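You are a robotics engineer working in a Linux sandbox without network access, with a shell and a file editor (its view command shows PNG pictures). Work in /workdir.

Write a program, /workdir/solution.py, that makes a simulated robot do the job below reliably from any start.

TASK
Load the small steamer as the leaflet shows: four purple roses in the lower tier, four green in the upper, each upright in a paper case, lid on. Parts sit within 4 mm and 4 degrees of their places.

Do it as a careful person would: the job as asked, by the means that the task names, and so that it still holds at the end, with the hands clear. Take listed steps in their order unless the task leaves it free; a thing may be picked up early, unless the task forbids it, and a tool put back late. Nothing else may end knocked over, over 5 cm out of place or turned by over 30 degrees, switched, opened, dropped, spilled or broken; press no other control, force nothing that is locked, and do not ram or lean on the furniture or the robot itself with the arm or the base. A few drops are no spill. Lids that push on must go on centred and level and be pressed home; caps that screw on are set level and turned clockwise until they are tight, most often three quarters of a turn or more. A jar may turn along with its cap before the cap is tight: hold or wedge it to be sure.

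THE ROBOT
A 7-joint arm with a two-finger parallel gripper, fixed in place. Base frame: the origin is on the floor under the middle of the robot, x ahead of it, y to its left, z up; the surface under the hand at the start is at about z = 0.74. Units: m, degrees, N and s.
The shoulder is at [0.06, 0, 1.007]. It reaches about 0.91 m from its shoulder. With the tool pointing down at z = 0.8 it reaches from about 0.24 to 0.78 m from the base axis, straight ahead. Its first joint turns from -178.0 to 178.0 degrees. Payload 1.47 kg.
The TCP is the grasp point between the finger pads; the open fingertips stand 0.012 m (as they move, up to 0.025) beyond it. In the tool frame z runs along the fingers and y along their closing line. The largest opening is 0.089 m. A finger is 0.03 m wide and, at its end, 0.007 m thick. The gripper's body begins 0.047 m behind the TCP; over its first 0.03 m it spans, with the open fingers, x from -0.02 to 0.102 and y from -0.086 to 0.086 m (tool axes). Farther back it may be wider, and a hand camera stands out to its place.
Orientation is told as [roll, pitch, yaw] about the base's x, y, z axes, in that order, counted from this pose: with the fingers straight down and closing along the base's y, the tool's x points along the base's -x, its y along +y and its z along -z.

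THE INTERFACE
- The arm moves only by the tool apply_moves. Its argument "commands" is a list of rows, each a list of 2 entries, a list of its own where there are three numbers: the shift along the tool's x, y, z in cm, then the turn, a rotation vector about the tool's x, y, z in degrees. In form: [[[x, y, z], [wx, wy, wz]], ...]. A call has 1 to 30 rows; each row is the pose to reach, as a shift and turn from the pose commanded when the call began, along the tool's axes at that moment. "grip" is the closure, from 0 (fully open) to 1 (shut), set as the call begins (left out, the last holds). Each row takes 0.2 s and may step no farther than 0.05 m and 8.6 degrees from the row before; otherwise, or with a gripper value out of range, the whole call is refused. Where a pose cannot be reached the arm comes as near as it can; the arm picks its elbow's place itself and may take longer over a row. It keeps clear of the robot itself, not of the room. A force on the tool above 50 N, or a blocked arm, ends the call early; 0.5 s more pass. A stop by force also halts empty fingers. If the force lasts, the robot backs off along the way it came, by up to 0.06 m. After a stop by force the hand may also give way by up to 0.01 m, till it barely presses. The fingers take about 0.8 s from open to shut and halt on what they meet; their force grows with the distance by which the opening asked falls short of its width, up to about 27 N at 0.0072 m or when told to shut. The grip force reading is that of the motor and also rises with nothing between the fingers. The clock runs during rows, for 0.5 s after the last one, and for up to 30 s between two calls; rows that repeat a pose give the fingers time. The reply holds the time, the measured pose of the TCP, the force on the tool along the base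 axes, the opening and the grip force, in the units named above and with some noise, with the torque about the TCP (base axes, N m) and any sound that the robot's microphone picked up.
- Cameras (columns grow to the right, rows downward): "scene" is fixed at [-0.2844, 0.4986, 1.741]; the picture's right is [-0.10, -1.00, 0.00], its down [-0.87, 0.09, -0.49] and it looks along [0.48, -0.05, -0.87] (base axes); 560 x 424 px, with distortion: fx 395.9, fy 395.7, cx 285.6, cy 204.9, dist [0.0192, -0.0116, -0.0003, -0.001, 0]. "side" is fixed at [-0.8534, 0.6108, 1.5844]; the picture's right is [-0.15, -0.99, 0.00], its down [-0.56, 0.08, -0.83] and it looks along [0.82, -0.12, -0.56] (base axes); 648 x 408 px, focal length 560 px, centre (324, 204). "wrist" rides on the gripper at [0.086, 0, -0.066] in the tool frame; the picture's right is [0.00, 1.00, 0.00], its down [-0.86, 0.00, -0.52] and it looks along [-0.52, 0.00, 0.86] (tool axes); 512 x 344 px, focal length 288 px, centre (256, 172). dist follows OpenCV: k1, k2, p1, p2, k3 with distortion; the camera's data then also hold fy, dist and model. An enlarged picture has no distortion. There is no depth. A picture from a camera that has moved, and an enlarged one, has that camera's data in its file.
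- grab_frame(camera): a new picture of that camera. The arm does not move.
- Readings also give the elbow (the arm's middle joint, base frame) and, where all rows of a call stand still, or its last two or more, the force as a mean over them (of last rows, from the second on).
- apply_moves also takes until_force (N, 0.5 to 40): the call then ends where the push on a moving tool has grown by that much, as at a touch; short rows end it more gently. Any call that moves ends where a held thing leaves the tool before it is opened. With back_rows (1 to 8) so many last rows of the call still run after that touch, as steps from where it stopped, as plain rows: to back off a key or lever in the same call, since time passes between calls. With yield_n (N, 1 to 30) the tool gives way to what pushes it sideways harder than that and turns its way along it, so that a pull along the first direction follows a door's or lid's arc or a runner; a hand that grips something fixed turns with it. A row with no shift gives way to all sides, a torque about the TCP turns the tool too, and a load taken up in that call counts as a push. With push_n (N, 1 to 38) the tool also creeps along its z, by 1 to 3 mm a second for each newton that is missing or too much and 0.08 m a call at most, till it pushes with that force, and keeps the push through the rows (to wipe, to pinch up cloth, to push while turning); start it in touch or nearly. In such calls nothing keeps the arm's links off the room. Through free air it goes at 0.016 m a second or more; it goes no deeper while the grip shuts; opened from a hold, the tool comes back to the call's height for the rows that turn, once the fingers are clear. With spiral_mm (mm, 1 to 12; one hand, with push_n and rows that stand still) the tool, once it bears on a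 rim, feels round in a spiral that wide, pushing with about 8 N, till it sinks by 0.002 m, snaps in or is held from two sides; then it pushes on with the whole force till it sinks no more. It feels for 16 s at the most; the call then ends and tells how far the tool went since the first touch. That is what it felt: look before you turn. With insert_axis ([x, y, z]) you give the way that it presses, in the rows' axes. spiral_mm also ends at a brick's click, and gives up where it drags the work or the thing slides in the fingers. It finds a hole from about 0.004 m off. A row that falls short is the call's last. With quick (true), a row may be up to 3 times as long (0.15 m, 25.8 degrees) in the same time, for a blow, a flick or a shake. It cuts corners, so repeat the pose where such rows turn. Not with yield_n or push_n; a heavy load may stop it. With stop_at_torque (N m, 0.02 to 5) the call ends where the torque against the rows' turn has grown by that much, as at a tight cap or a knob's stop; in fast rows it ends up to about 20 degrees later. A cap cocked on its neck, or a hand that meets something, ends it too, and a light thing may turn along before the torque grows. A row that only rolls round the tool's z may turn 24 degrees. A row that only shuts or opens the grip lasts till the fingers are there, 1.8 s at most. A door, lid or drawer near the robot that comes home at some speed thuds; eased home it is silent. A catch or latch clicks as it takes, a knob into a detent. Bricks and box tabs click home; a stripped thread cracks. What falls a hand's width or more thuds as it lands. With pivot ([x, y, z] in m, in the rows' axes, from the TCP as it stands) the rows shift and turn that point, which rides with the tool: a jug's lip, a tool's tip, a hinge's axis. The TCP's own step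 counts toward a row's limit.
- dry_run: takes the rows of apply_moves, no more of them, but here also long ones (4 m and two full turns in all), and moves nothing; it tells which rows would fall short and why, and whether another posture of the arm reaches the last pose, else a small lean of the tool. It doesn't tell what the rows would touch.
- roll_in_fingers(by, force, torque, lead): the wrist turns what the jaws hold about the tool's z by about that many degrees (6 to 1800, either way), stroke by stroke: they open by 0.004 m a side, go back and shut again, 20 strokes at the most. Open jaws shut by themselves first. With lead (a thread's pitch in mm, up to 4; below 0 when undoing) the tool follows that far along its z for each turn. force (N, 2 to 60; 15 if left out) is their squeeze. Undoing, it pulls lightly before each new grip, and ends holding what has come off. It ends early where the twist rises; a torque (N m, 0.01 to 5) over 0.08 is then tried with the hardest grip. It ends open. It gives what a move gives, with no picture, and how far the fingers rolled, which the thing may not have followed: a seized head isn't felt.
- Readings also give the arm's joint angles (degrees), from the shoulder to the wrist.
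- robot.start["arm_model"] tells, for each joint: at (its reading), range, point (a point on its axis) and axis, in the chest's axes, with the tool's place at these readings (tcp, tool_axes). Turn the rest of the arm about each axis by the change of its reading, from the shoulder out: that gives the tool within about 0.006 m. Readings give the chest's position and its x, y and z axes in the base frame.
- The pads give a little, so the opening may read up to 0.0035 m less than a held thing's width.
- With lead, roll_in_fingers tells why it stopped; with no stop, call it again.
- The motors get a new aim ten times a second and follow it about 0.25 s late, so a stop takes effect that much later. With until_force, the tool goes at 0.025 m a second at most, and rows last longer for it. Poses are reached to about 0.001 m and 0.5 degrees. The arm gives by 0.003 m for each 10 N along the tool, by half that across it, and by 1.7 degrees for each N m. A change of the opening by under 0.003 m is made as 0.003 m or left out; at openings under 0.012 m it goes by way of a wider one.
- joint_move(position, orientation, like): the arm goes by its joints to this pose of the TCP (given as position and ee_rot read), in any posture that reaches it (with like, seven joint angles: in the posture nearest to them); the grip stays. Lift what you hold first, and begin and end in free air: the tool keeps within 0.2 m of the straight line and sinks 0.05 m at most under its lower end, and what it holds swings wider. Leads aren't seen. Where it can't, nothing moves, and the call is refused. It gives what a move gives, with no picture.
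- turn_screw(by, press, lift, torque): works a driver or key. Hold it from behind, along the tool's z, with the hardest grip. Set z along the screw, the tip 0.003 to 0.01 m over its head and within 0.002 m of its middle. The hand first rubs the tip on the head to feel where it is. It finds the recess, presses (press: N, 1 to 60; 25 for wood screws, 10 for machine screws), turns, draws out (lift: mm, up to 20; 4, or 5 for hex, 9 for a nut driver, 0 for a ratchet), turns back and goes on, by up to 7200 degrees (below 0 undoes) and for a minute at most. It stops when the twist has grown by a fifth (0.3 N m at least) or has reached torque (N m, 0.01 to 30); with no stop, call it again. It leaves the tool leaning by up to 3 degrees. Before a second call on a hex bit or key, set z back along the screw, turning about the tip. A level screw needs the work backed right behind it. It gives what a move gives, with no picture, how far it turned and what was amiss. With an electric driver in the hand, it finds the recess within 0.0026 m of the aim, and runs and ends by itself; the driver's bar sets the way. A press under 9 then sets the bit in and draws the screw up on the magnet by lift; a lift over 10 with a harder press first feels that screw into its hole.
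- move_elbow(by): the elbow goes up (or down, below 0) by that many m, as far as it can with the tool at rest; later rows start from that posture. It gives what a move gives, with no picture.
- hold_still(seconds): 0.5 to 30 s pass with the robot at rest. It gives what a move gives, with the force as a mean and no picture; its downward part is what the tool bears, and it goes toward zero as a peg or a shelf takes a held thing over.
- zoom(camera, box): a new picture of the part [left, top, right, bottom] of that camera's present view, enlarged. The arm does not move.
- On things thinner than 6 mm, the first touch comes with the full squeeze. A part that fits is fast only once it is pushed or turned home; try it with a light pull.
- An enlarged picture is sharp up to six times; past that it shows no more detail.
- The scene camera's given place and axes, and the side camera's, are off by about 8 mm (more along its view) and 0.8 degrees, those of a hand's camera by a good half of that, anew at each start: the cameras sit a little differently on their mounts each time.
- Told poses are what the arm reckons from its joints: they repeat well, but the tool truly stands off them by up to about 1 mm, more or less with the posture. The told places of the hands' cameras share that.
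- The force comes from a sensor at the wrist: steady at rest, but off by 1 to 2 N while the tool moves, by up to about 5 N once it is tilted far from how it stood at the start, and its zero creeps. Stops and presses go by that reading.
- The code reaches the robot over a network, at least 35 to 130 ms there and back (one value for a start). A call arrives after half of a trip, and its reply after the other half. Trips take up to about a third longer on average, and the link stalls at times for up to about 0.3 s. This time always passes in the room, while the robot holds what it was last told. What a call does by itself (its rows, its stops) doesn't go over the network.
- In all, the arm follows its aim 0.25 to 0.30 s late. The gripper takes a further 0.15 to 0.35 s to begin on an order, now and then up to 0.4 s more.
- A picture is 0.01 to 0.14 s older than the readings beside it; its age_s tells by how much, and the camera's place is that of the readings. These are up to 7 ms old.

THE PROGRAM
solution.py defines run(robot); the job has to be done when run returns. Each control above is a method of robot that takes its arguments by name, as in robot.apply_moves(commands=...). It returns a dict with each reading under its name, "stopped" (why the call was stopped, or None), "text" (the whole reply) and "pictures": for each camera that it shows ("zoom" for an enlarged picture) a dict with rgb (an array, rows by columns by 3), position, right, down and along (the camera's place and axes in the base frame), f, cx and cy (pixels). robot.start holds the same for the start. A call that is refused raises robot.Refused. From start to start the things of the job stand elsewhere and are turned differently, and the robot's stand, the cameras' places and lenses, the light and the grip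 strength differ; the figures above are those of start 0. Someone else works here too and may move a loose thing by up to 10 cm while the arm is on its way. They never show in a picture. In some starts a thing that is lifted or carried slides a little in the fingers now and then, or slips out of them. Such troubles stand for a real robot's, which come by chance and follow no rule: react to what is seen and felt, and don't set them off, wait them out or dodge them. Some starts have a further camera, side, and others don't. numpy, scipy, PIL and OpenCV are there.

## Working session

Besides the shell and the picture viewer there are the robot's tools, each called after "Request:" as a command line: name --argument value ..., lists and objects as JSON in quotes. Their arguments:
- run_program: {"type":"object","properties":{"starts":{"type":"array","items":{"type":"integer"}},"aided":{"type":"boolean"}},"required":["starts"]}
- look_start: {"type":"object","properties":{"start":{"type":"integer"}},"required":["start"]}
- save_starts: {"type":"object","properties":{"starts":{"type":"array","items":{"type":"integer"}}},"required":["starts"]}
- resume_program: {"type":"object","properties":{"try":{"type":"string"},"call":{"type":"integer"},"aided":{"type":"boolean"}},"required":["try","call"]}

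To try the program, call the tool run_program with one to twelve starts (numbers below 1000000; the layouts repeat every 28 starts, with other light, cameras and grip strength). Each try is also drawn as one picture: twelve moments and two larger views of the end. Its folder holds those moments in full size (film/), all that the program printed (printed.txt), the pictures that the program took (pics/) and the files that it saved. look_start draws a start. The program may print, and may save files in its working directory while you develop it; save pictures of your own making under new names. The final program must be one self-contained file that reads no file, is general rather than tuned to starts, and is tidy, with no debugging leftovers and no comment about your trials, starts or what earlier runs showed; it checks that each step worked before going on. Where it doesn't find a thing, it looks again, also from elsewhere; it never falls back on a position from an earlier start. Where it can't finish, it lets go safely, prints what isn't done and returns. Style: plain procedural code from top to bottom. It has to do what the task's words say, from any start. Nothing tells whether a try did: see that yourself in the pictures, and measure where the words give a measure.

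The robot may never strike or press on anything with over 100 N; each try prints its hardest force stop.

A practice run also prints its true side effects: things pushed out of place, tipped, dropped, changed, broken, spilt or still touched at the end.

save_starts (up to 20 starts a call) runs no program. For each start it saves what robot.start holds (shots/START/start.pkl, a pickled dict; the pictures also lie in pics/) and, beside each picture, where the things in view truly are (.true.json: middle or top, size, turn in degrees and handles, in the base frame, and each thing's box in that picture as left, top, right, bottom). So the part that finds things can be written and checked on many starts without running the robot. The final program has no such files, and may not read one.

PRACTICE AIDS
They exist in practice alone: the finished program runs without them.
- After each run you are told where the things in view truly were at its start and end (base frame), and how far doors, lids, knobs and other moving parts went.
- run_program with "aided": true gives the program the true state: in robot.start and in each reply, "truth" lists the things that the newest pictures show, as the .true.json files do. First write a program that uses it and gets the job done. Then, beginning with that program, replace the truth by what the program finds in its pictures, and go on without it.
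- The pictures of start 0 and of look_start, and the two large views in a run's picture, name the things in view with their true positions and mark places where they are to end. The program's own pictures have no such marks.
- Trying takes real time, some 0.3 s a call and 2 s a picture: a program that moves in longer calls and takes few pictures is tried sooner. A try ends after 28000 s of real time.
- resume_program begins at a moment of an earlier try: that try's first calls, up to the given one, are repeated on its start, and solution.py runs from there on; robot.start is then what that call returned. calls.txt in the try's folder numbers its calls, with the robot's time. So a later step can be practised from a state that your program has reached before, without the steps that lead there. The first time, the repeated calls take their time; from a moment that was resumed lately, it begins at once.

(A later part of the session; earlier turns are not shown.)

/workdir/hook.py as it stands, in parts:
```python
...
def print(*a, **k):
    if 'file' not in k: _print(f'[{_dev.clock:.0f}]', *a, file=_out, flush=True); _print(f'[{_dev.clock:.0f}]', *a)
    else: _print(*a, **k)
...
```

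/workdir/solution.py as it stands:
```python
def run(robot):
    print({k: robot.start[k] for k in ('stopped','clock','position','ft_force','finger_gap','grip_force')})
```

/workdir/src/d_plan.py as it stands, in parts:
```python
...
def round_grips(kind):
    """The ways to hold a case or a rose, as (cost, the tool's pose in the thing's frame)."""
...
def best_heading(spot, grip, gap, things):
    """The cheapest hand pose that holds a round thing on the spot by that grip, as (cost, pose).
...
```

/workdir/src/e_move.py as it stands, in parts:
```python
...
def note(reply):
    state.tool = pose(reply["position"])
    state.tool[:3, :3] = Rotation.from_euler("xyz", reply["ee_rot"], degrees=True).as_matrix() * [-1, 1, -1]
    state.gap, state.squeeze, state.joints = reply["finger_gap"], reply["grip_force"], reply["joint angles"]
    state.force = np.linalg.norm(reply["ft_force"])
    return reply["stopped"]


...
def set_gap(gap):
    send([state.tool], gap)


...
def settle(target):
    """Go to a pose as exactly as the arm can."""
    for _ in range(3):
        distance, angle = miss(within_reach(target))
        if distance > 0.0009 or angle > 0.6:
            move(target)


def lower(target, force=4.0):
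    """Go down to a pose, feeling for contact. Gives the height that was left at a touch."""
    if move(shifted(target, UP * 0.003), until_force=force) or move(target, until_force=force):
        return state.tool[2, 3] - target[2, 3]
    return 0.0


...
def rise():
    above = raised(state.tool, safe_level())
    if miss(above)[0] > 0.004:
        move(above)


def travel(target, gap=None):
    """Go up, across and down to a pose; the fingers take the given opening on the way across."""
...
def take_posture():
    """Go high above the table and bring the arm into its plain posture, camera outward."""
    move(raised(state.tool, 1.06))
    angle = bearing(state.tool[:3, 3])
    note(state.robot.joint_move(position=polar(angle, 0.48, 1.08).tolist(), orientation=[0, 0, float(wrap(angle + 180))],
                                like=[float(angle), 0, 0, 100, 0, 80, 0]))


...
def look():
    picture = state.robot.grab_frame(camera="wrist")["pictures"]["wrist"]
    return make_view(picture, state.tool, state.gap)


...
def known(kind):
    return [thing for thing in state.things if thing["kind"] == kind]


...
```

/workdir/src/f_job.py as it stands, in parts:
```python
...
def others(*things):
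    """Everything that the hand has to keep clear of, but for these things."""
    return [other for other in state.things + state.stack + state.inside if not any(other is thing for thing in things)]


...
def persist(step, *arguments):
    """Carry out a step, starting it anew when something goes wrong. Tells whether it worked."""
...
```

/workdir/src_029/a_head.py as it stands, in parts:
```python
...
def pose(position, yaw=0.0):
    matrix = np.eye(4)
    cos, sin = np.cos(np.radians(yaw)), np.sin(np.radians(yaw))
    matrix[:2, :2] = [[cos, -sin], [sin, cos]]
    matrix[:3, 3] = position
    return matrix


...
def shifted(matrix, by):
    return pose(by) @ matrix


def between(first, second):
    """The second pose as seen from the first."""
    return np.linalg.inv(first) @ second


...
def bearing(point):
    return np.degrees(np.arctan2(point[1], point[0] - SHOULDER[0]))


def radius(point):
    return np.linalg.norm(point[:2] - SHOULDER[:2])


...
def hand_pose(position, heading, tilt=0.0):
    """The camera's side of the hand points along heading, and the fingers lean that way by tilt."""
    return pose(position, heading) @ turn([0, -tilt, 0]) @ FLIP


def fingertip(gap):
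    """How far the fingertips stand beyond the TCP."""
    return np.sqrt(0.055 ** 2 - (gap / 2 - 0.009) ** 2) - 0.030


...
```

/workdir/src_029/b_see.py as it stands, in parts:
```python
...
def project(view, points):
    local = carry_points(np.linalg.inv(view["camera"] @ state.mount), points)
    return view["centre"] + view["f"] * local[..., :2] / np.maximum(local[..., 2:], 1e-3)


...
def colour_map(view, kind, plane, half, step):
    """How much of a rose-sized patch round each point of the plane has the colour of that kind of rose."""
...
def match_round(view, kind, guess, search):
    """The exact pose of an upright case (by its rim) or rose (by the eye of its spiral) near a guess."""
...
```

View /workdir/v/t.png

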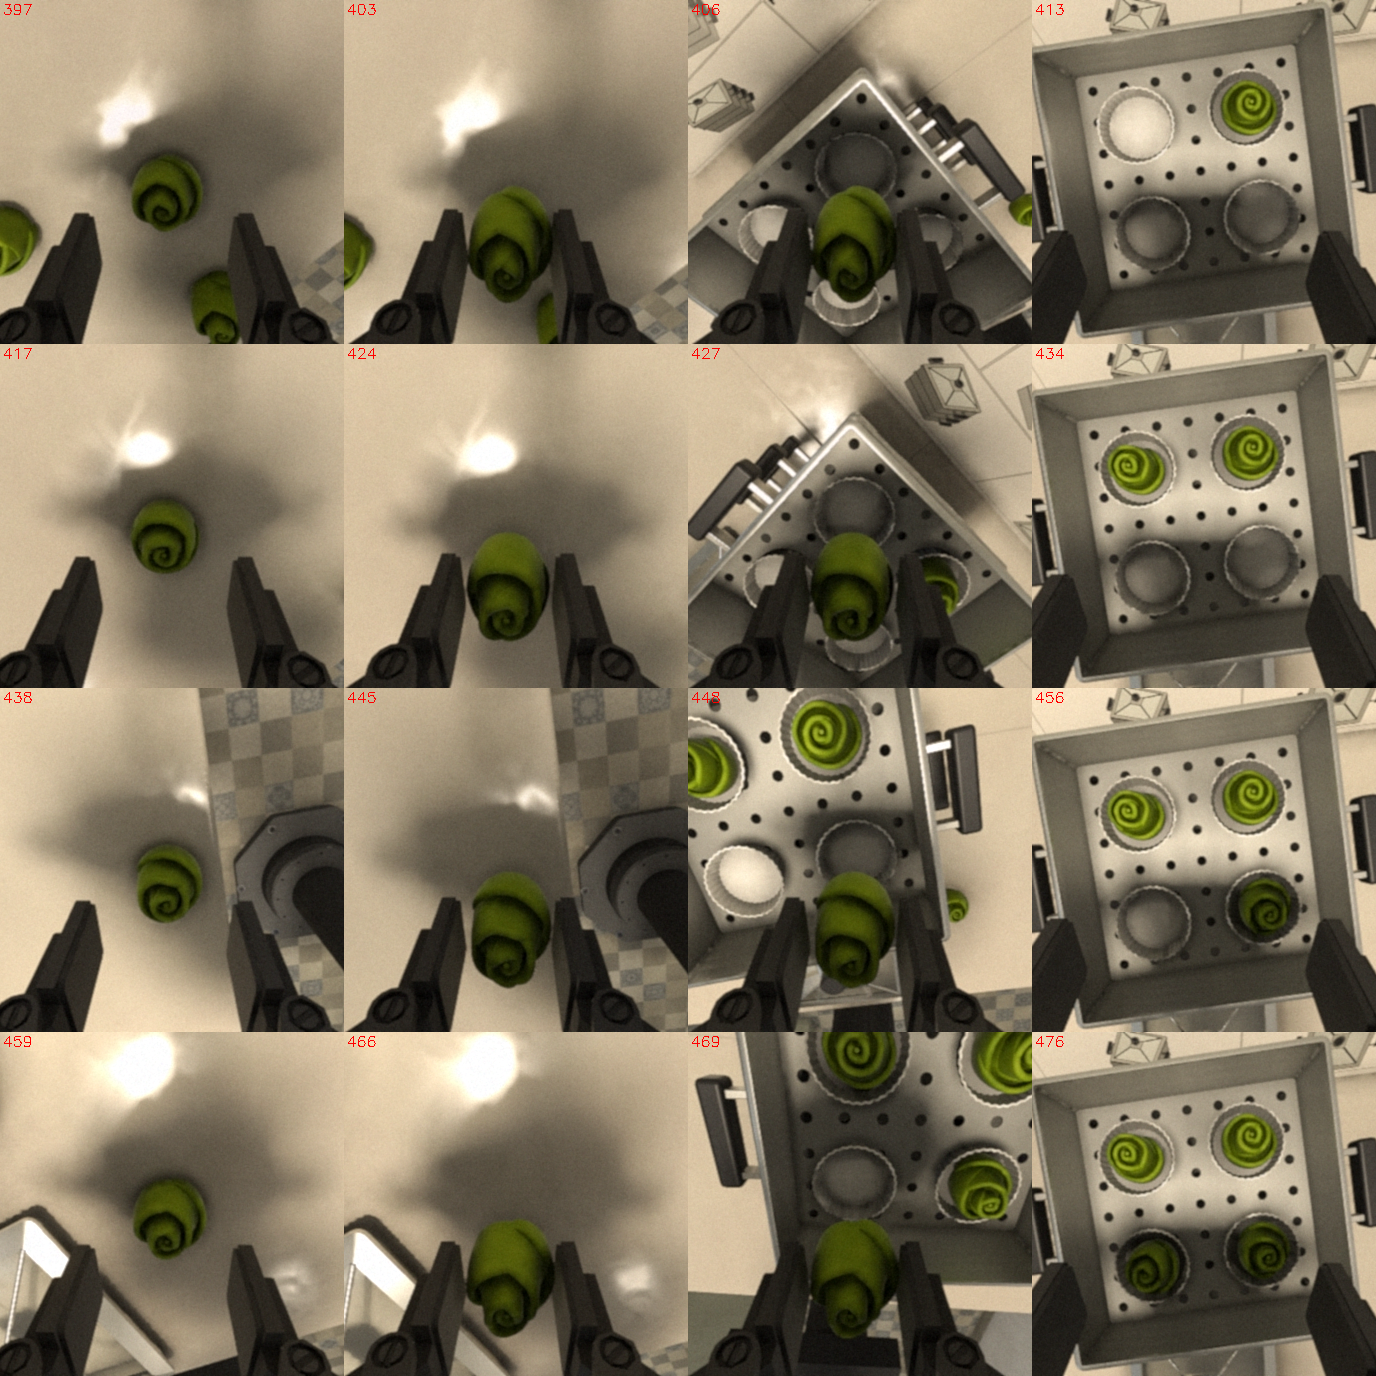

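```bash
cd /workdir && cat > x4.py <<'E'


def run(robot):
    vars(state).update(robot=robot, mount=np.eye(4), held=None, things=[], stack=[], inside=[], seen=[], shades=[], doubts=[], tried=[])
    note(robot.start); T0 = robot.start["truth"]; out = open("log.txt", "w")
    take_posture()
    r = robot.dry_run(commands=[[[0, 0, 1], [0, 0, 0]]]); print(r.keys(), r["text"], file=out)
    def poll(n):
        L = []
        for _ in range(n):
            r = robot.dry_run(commands=[[[0, 0, 0], [0, 0, 0]]])
            if "finger_gap" not in r: r = robot.grab_frame(camera="wrist")
            L.append(f"{r['clock']-t0:.1f}:{r['finger_gap']*1000:.1f}/{r['grip_force']}")
        note(r); return L
    ros = sorted([t for t in T0 if "rose" in t["name"]], key=lambda t: abs(radius(np.array(t["centre"])) - 0.56))
    P = np.array([*ros[0]["centre"][:2], TABLE])
    tool = hand_pose(P + UP * 0.009, bearing(P), 0) @ pose([0, 0, -fingertip(0.042)])
    travel(shifted(tool, UP * 0.06), 0.054)
    for where in ("air", "rose"):
        for start, moving in ((0.085, 1), (0.085, 1), (0.085, 1), (0.054, 1), (0.054, 1), (0.054, 0), (0.054, 0), (0.054, 0)):
            set_gap(start); t0 = robot.hold_still(seconds=1)["clock"]
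            r = robot.apply_moves(commands=[[[0, 0, 0], [0, 0, 0.3 * moving]]], grip=1 - 0.0375 / OPEN)
            print(where, start, moving, f"{r['clock']-t0:.1f}:{r['finger_gap']*1000:.1f}/{r['grip_force']}", r["stopped"] or "", *poll(10 if moving else 3), file=out, flush=True)
        print(r["text"], file=out)
        set_gap(0.06); settle(tool)
    rise()
E
cat src/*.py x4.py > solution.py
```

```text
(no output)
```

Request:
run_program --starts '[68,64]' --aided true

```text
start 68: the program crashed; ended at 14 s after 10 calls; force stops 0; side effects: none; picture: runs/034_start68/film.png
truly, at the start (base frame, m): small steamer pan middle [0.661, -0.042, 0.77], turned -86.0 degrees; small steamer tier middle [0.696, 0.333, 0.776], turned 75.0 degrees; paper case middle [0.599, 0.144, 0.748], turned 28.0 degrees; purple dough rose middle [0.379, -0.274, 0.758], turned 16.0 degrees; paper case middle [0.423, 0.213, 0.748], turned -92.0 degrees; purple dough rose middle [0.491, -0.269, 0.758], turned -33.0 degrees; paper case middle [0.398, 0.3, 0.748], turned -149.0 degrees; purple dough rose middle [0.629, -0.476, 0.758], turned 0.0 degrees; paper case middle [0.444, 0.486, 0.748], turned -125.0 degrees; purple dough rose middle [0.553, -0.567, 0.758], turned 32.0 degrees; small steamer tier middle [0.654, -0.302, 0.776], turned -81.0 degrees; paper case middle [0.486, 0.3, 0.748], turned 10.0 degrees; green dough rose middle [0.5, -0.181, 0.758], turned 125.0 degrees; paper case middle [0.707, 0.139, 0.748], turned -130.0 degrees; green dough rose middle [0.505, -0.35, 0.758], turned 42.0 degrees; paper case middle [0.414, 0.394, 0.748], turned -121.0 degrees
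truly, at the end (base frame, m): small steamer pan middle [0.661, -0.042, 0.77], turned -86.0 degrees; small steamer tier middle [0.696, 0.333, 0.776], turned 75.0 degrees; paper case middle [0.599, 0.144, 0.748], turned 28.0 degrees; purple dough rose middle [0.379, -0.274, 0.758], turned 16.0 degrees; paper case middle [0.423, 0.213, 0.748], turned -92.0 degrees; purple dough rose middle [0.491, -0.269, 0.758], turned -33.0 degrees; paper case middle [0.398, 0.3, 0.748], turned -149.0 degrees; purple dough rose middle [0.629, -0.476, 0.758], turned 0.0 degrees; paper case middle [0.444, 0.486, 0.748], turned -125.0 degrees; purple dough rose middle [0.553, -0.567, 0.758], turned 32.0 degrees; small steamer tier middle [0.654, -0.302, 0.776], turned -81.0 degrees; paper case middle [0.486, 0.3, 0.748], turned 10.0 degrees; green dough rose middle [0.5, -0.181, 0.758], turned 125.0 degrees; paper case middle [0.707, 0.139, 0.748], turned -130.0 degrees; green dough rose middle [0.505, -0.35, 0.758], turned 42.0 degrees; paper case middle [0.414, 0.394, 0.748], turned -121.0 degrees
Traceback (most recent call last):
  File "solution.py", line 1369, in run
    print(where, start, moving, f"{r['clock']-t0:.1f}:{r['finger_gap']*1000:.1f}/{r['grip_force']}", r["stopped"] or "", *poll(10 if moving else 3), file=out, flush=True)
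                                                                                                                          ~~~~^^^^^^^^^^^^^^^^^^^^^
  File "solution.py", line 1359, in poll
    L.append(f"{r['clock']-t0:.1f}:{r['finger_gap']*1000:.1f}/{r['grip_force']}")
                ~^^^^^^^^^
KeyError: 'clock'

start 64: the program crashed; ended at 14 s after 10 calls; force stops 0; side effects: none; picture: runs/034_start64/film.png
truly, at the start (base frame, m): small steamer pan middle [0.555, 0.513, 0.77], turned 134.0 degrees; small steamer tier middle [0.348, 0.678, 0.776], turned -51.0 degrees; paper case middle [0.284, 0.457, 0.748], turned -90.0 degrees; purple dough rose middle [0.622, 0.136, 0.758], turned -2.0 degrees; paper case middle [0.187, 0.491, 0.748], turned -42.0 degrees; purple dough rose middle [0.518, 0.216, 0.758], turned 68.0 degrees; paper case middle [0.161, 0.577, 0.748], turned -27.0 degrees; purple dough rose middle [0.516, 0.112, 0.758], turned 107.0 degrees; paper case middle [0.184, 0.81, 0.748], turned -120.0 degrees; purple dough rose middle [0.741, -0.046, 0.758], turned 42.0 degrees; small steamer tier middle [0.705, 0.324, 0.776], turned 40.0 degrees; paper case middle [0.24, 0.361, 0.748], turned 58.0 degrees; green dough rose middle [0.422, 0.157, 0.758], turned 130.0 degrees; paper case middle [0.067, 0.702, 0.748], turned 124.0 degrees; green dough rose middle [0.705, 0.114, 0.758], turned 71.0 degrees; paper case middle [0.052, 0.57, 0.748], turned -131.0 degrees
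truly, at the end (base frame, m): small steamer pan middle [0.555, 0.513, 0.77], turned 134.0 degrees; small steamer tier middle [0.348, 0.678, 0.776], turned -51.0 degrees; paper case middle [0.284, 0.457, 0.748], turned -90.0 degrees; purple dough rose middle [0.622, 0.136, 0.758], turned -2.0 degrees; paper case middle [0.187, 0.491, 0.748], turned -42.0 degrees; purple dough rose middle [0.518, 0.216, 0.758], turned 68.0 degrees; paper case middle [0.161, 0.577, 0.748], turned -27.0 degrees; purple dough rose middle [0.516, 0.112, 0.758], turned 107.0 degrees; paper case middle [0.184, 0.81, 0.748], turned -120.0 degrees; purple dough rose middle [0.741, -0.046, 0.758], turned 42.0 degrees; small steamer tier middle [0.705, 0.324, 0.776], turned 40.0 degrees; paper case middle [0.24, 0.361, 0.748], turned 58.0 degrees; green dough rose middle [0.422, 0.157, 0.758], turned 130.0 degrees; paper case middle [0.067, 0.702, 0.748], turned 124.0 degrees; green dough rose middle [0.705, 0.114, 0.758], turned 71.0 degrees; paper case middle [0.052, 0.57, 0.748], turned -131.0 degrees
Traceback (most recent call last):
  File "solution.py", line 1369, in run
    print(where, start, moving, f"{r['clock']-t0:.1f}:{r['finger_gap']*1000:.1f}/{r['grip_force']}", r["stopped"] or "", *poll(10 if moving else 3), file=out, flush=True)
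                                                                                                                          ~~~~^^^^^^^^^^^^^^^^^^^^^
  File "solution.py", line 1359, in poll
    L.append(f"{r['clock']-t0:.1f}:{r['finger_gap']*1000:.1f}/{r['grip_force']}")
                ~^^^^^^^^^
KeyError: 'clock'
```

```bash
cd /workdir && cat runs/034_start68/log.txt runs/034_start64/log.txt | cut -c1-700
```

```text
dict_keys(['stopped', 'text', 'every row is in reach', 'truth', 'pictures']) every row is in reach
dict_keys(['stopped', 'text', 'every row is in reach', 'truth', 'pictures']) every row is in reach
```

```bash
cd /workdir && python - <<'E'
s=open('x4.py').read()
a=s.index('    r = robot.dry_run(commands=[[[0, 0, 1]'); b=s.index('    ros = sorted')
s=s[:a]+'''    r = robot.grab_frame(camera="wrist"); print(r.keys(), r["text"][:600], file=out)
    def poll(n):
        L = []
        for _ in range(n):
            r = robot.grab_frame(camera="wrist"); g = np.asarray(r["pictures"]["wrist"]["rgb"])[285:300].astype(float).max(2).mean(0)
            L.append(f"{r.get('finger_gap', 0)*1000:.1f}/{r.get('grip_force')}")
        r = robot.hold_still(seconds=0.5); note(r); L.append(f"end {r['clock']-t0:.1f}:{r['finger_gap']*1000:.1f}/{r['grip_force']}"); return L
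'''+s[b:]
open('x4.py','w').write(s)
E
cat src/*.py x4.py > solution.py
```

```text
(no output)
```

Request:
run_program --starts '[68]' --aided true

```text
start 68: the program ran to its end; ended at 113 s after 192 calls; force stops 0; side effects: mini rose green broken; picture: runs/035_start68/film.png
truly, at the start (base frame, m): small steamer pan middle [0.661, -0.042, 0.77], turned -86.0 degrees; small steamer tier middle [0.696, 0.333, 0.776], turned 75.0 degrees; paper case middle [0.599, 0.144, 0.748], turned 28.0 degrees; purple dough rose middle [0.379, -0.274, 0.758], turned 16.0 degrees; paper case middle [0.423, 0.213, 0.748], turned -92.0 degrees; purple dough rose middle [0.491, -0.269, 0.758], turned -33.0 degrees; paper case middle [0.398, 0.3, 0.748], turned -149.0 degrees; purple dough rose middle [0.629, -0.476, 0.758], turned 0.0 degrees; paper case middle [0.444, 0.486, 0.748], turned -125.0 degrees; purple dough rose middle [0.553, -0.567, 0.758], turned 32.0 degrees; small steamer tier middle [0.654, -0.302, 0.776], turned -81.0 degrees; paper case middle [0.486, 0.3, 0.748], turned 10.0 degrees; green dough rose middle [0.5, -0.181, 0.758], turned 125.0 degrees; paper case middle [0.707, 0.139, 0.748], turned -130.0 degrees; green dough rose middle [0.505, -0.35, 0.758], turned 42.0 degrees; paper case middle [0.414, 0.394, 0.748], turned -121.0 degrees
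truly, at the end (base frame, m): small steamer pan middle [0.661, -0.042, 0.77], turned -86.0 degrees; small steamer tier middle [0.696, 0.333, 0.776], turned 75.0 degrees; paper case middle [0.599, 0.144, 0.748], turned 28.0 degrees; purple dough rose middle [0.379, -0.274, 0.758], turned 16.0 degrees; paper case middle [0.423, 0.213, 0.748], turned -92.0 degrees; purple dough rose middle [0.491, -0.269, 0.758], turned -33.0 degrees; paper case middle [0.398, 0.3, 0.748], turned -149.0 degrees; purple dough rose middle [0.629, -0.476, 0.758], turned 0.0 degrees; paper case middle [0.444, 0.486, 0.748], turned -125.0 degrees; purple dough rose middle [0.553, -0.567, 0.758], turned 32.0 degrees; small steamer tier middle [0.654, -0.302, 0.776], turned -81.0 degrees; paper case middle [0.486, 0.3, 0.748], turned 10.0 degrees; green dough rose middle [0.5, -0.181, 0.758], turned 125.0 degrees; paper case middle [0.707, 0.139, 0.748], turned -130.0 degrees; green dough rose middle [0.507, -0.352, 0.758], turned 38.0 degrees; paper case middle [0.414, 0.394, 0.748], turned -121.0 degrees
```

```bash
cd /workdir && cat runs/035_start68/log.txt | cut -c1-500
```

```text
dict_keys(['stopped', 'text', 'taken', 'truth', 'pictures']) taken
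air 0.085 1 1.4:37.5/0.0  0.0/None 0.0/None 0.0/None 0.0/None 0.0/None 0.0/None 0.0/None 0.0/None 0.0/None 0.0/None end 3.2:37.5/0.0
air 0.085 1 1.4:37.2/0.0  0.0/None 0.0/None 0.0/None 0.0/None 0.0/None 0.0/None 0.0/None 0.0/None 0.0/None 0.0/None end 3.2:37.2/0.0
air 0.085 1 1.5:37.5/0.1  0.0/None 0.0/None 0.0/None 0.0/None 0.0/None 0.0/None 0.0/None 0.0/None 0.0/None 0.0/None end 3.3:37.5/0.0
air 0.054 1 1.4:37.5/0.2  0.0/None 0.0/None 0.0/None 0.0/None 0.0/None 0.0/None 0.0/None 0.0/None 0.0/None 0.0/None end 3.2:37.5/0.1
air 0.054 1 1.3:37.5/0.0  0.0/None 0.0/None 0.0/None 0.0/None 0.0/None 0.0/None 0.0/None 0.0/None 0.0/None 0.0/None end 3.1:37.5/0.1
air 0.054 0 1.2:37.5/0.1  0.0/None 0.0/None 0.0/None end 2.6:37.5/0.1
air 0.054 0 1.2:37.5/0.1  0.0/None 0.0/None 0.0/None end 2.5:37.5/0.1
air 0.054 0 1.4:37.5/0.1  0.0/None 0.0/None 0.0/None end 2.7:37.5/0.1
clock: 55.4
position: [0.505, -0.3501, 0.8329]
ee_rot: [0.4, 0.2, 140.3]
ft_force: [-0.4, 0.1, 0.0]
mean force: [-0.42, 0.18, -0.05]
moment: [-0.03, -0.06, -0.01]
finger_gap: 0.0375
grip_force: 0.1
joint angles: [-36.3, 26.9, -2.0, 103.9, 0.7, 49.0, 1.1]
elbow: [0.2041, -0.1079, 1.2441]
joints allow a turn about the tool's z of: [210.0, -210.0]
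chest position: [0.0, 0.0001, 1.0069]
chest axes: [[1.0, 0.0, 0.0], [0.0, 1.0, 0.0], [0.0, 0.0, 1.0]]
rose 0.085 1 1.4:35.3/19.8  0.0/None 0.0/None 0.0/None 0.0/None 0.0/None 0.0/None 0.0/None 0.0/None 0.0/None 0.0/None end 3.2:38.1/0.7
rose 0.085 1 1.4:36.4/6.1  0.0/None 0.0/None 0.0/None 0.0/None 0.0/None 0.0/None 0.0/None 0.0/None 0.0/None 0.0/None end 3.3:37.2/0.0
rose 0.085 1 1.4:37.5/1.9  0.0/None 0.0/None 0.0/None 0.0/None 0.0/None 0.0/None 0.0/None 0.0/None 0.0/None 0.0/None end 3.3:37.5/1.5
rose 0.054 1 1.5:35.6/0.1  0.0/None 0.0/None 0.0/None 0.0/None 0.0/None 0.0/None 0.0/None 0.0/None 0.0/None 0.0/None end 3.3:37.5/1.0
rose 0.054 1 1.3:37.5/0.8  0.0/None 0.0/None 0.0/None 0.0/None 0.0/None 0.0/None 0.0/None 0.0/None 0.0/None 0.0/None end 3.2:37.5/0.4
rose 0.054 0 1.3:35.3/17.0  0.0/None 0.0/None 0.0/None end 2.6:37.5/1.4
rose 0.054 0 2.0:37.2/0.2 stopped in row 1: the held thing left the tool; the commanded pose is now the measured one 0.0/None 0.0/None 0.0/None end 3.3:37.2/0.5
rose 0.054 0 1.2:37.5/0.9  0.0/None 0.0/None 0.0/None end 2.5:37.5/0.4
clock: 107.0
position: [0.5056, -0.3496, 0.772]
ee_rot: [-0.1, -0.1, 140.2]
ft_force: [-0.3, 0.3, 0.4]
mean force: [-0.44, 0.43, 0.34]
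moment: [-0.04, -0.03, -0.01]
finger_gap: 0.0375
grip_force: 0.9
joint angles: [-36.4, 33.4, -1.9, 104.9, 1.7, 41.9, 0.5]
elbow: [0.2239, -0.1229, 1.2229]
joints allow a turn about the tool's z of: [210.0, -210.0]
chest position: [0.0, 0.0001, 1.0069]
chest axes: [[1.0, 0.0, 0.0], [0.0, 1.0, 0.0], [0.0, 0.0, 1.0]]
```

```bash
cd /workdir && cat > gapv.py <<'E'
import sys,glob,cv2,json,numpy as np
def span(f):
    g=cv2.imread(f).astype(float).max(2)[232:240].mean(0); out=[]
    for seg in (g[100:256],g[256:412][::-1]):
        th=(np.median(seg[:20])+seg.min())/2; k=np.argmax(seg<th); out.append(156-(k-1+(seg[k-1]-th)/(seg[k-1]-seg[k])))
    return sum(out)
d=sys.argv[1]; fs=sorted(glob.glob(d+'/pics/*_wrist.png'))[1:]
L=[l.split() for l in open(d+'/calls.txt')]; k=0; t0=0; ref=span(fs[5])
for n,t,_,w in L:
    if w=='grab_frame': print(f"{float(t)-t0:.1f}:{37.5+(span(fs[k])-ref)*0.395:.1f}",end=' '); k+=1; p=1
    elif w=='hold_still': t0=float(t); print()
E
python gapv.py runs/035_start68 | grep .
```

```text
5.1:46.8 
1.5:37.3 1.5:37.1 1.6:37.5 1.7:37.6 1.8:37.5 1.8:37.1 1.9:37.0 2.0:36.9 2.0:37.2 2.1:37.3 
1.5:37.2 1.5:37.6 1.6:37.9 1.7:37.7 1.8:37.2 1.9:37.2 1.9:36.9 2.0:36.9 2.1:37.1 2.1:37.4 
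1.5:36.9 1.6:36.4 1.6:36.4 1.7:36.3 1.8:37.2 1.9:36.6 1.9:36.7 2.0:36.7 2.1:36.5 2.2:36.3 
1.5:36.9 1.5:36.4 1.6:36.9 1.7:36.5 1.8:36.7 1.8:36.5 1.9:36.9 2.0:36.5 2.1:36.8 2.1:36.5 
1.4:35.5 1.5:36.4 1.6:36.3 1.6:36.8 1.7:36.3 1.8:35.9 1.9:36.6 1.9:36.1 2.0:36.2 2.1:36.6 
1.3:36.6 1.5:36.5 1.6:36.2 
1.3:36.6 1.4:36.5 1.5:36.3 
1.5:36.0 1.5:36.5 1.6:36.8 
1.4:10.8 1.5:7.5 1.6:6.9 1.7:5.6 1.7:7.5 1.8:10.8 1.9:13.1 2.0:10.8 2.1:10.1 2.1:9.1 
1.4:11.0 1.5:9.4 1.6:9.8 1.7:12.4 1.8:14.5 1.9:18.2 2.0:18.4 2.1:18.2 2.1:17.8 2.2:13.8 
1.5:9.5 1.6:9.4 1.6:10.6 1.7:10.8 1.8:10.3 1.9:11.0 1.9:10.2 2.0:10.7 2.2:10.4 2.3:10.4 
1.6:8.3 1.6:13.4 1.7:12.7 1.8:9.8 1.9:9.9 1.9:11.3 2.0:11.3 2.1:11.6 2.2:12.0 2.2:11.9 
1.4:10.5 1.5:11.9 1.6:11.7 1.6:13.1 1.8:11.6 1.8:12.5 1.9:12.7 2.0:11.1 2.1:11.7 2.1:12.7 
1.3:11.8 1.4:9.9 1.5:9.0 
2.1:11.8 2.1:11.2 2.2:11.9 
1.3:10.7 1.3:11.7 1.4:12.1 
```

```bash
cd /workdir && python - <<'E'
import cv2,glob,numpy as np
fs=sorted(glob.glob('runs/035_start68/pics/*_wrist.png'))[2:]
k=59; ims=[cv2.resize(cv2.convertScaleAbs(cv2.imread(f)[170:330,176:336],alpha=2.2),None,fx=1,fy=1) for f in fs[k:k+50]]
cv2.imwrite('v/t.png',np.vstack([np.hstack(ims[i:i+10]) for i in range(0,50,10)]))
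E
```

```text
(no output)
```

View /workdir/v/t.png

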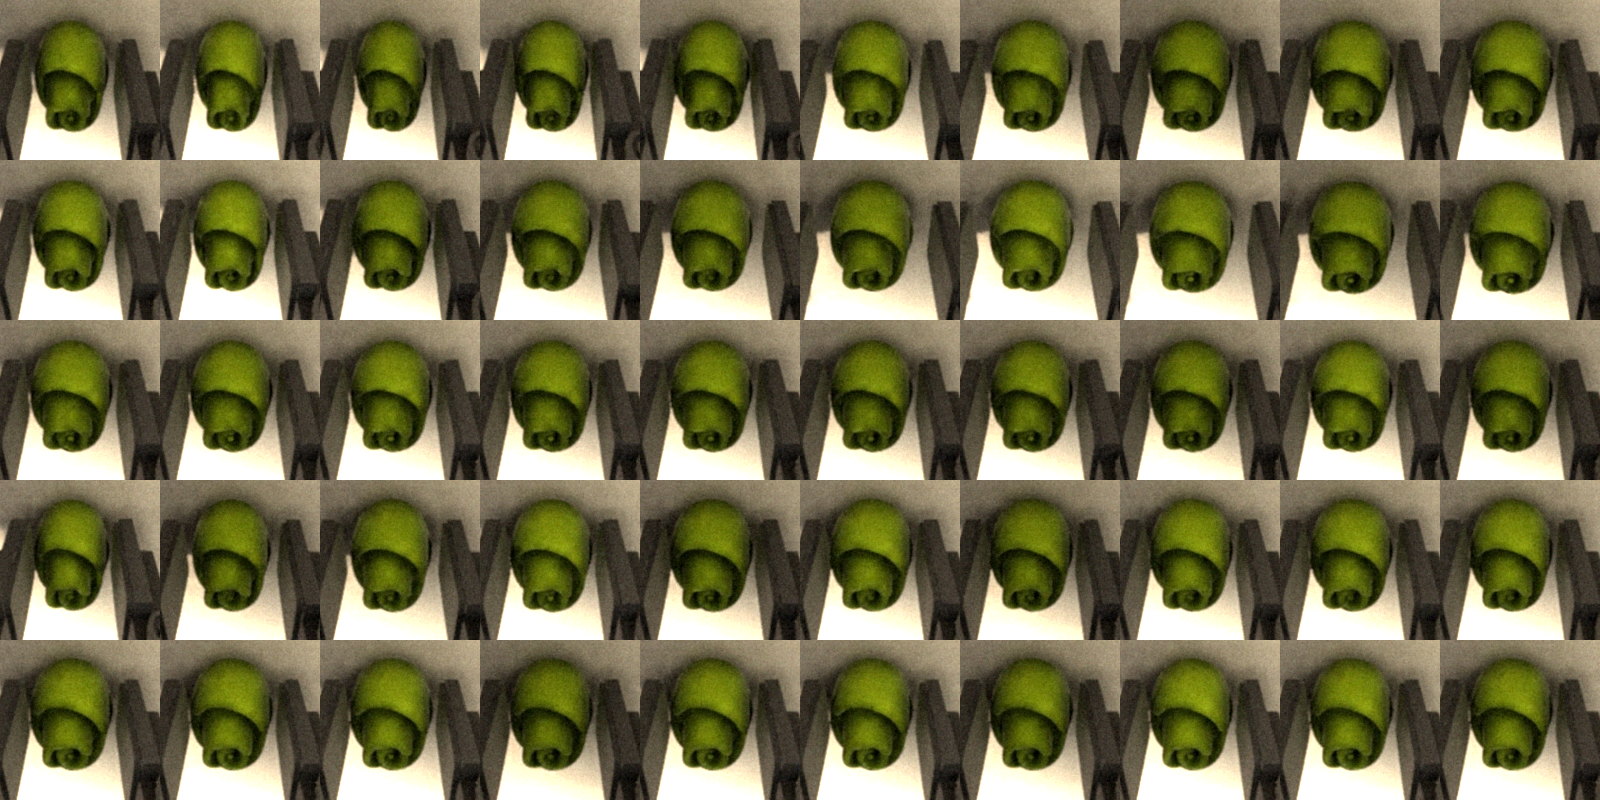

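```bash
cd /workdir && cat > x5.py <<'E'


import pickle
WAYS = [[37.5], [38.5], [39.5], [42, 37.5], [42, 38.5], [40.5, 37.5], [44, 36], [41, 38]]
def run(robot):
    vars(state).update(robot=robot, mount=np.eye(4), held=None, things=[], stack=[], inside=[], seen=[], shades=[], doubts=[], tried=[])
    note(robot.start); take_posture(); persist(calibrate); persist(search, ALL_THINGS)
    rng = np.random.default_rng(int(np.asarray(robot.start["pictures"]["wrist"]["rgb"]).sum())); rec = []
    def width(kind):
        v = look(); colour_map(v, kind, state.tool @ FLIP, 0.002, 0.002); c = project(v, spot + UP * 0.015).round().astype(int)
        m = v[kind][max(0, c[1] - 55):c[1] + 55, c[0] - 55:c[0] + 55]
        return float(np.sort((m > 0.3).sum(1))[-25:].mean()), cv2.imencode('.jpg', np.uint8(np.exp(v["colour"][max(0, c[1] - 70):c[1] + 70, c[0] - 70:c[0] + 70]) - 8))[1]
    for k, rose in zip(rng.permutation(8), known("purple") + known("green")):
        try:
            kind = rose["kind"]
            cost, tool = min(((c + e, t) for c, g in round_grips(kind) for e, t in [best_heading(rose["pose"], g, 0.058, others(rose))]), key=lambda p: p[0])
            if cost == np.inf: continue
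            travel(shifted(tool, UP * 0.045), 0.054)
            seen = match_round(look(), kind, rose["pose"], 0.012); spot = seen["pose"][:3, 3]
            if seen["score"] < MATCH: continue
            tool = shifted(tool, (seen["pose"] - rose["pose"])[:3, 3]); settle(shifted(tool, UP * 0.03)); lower(tool)
            R = dict(way=WAYS[k], kind=kind, w=[width(kind)], g=[])
            for i in range(16):
                row = []; t0 = robot.apply_moves(commands=[[((between(state.tool, tool @ pose([0, rng.uniform(-0.001, 0.001), 0])))[:3, 3] * 100).tolist(), [0, 0, 0]]], grip=1 - 0.054 / OPEN); note(t0); t0 = t0["clock"]
                if i and i % 2 == 0: R["w"].append(width(kind))
                for g in WAYS[k]:
                    r = robot.apply_moves(commands=[[[0, 0, 0], [0, 0, 0]]], grip=1 - g / 1000 / OPEN)
                    row.append((r["clock"] - t0, r["finger_gap"] * 1000, r["grip_force"], bool(r["stopped"]))); t0 = r["clock"]
                r = robot.hold_still(seconds=0.5); note(r); row.append((0, r["finger_gap"] * 1000, r["grip_force"], False)); R["g"].append(row)
            set_gap(0.054); R["w"].append(width(kind)); rec.append(R); pickle.dump(rec, open("rec.pk", "wb")); rise()
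        except Trouble as e: print(e); rise()
E
cat src/*.py x5.py > solution.py
```

```text
(no output)
```

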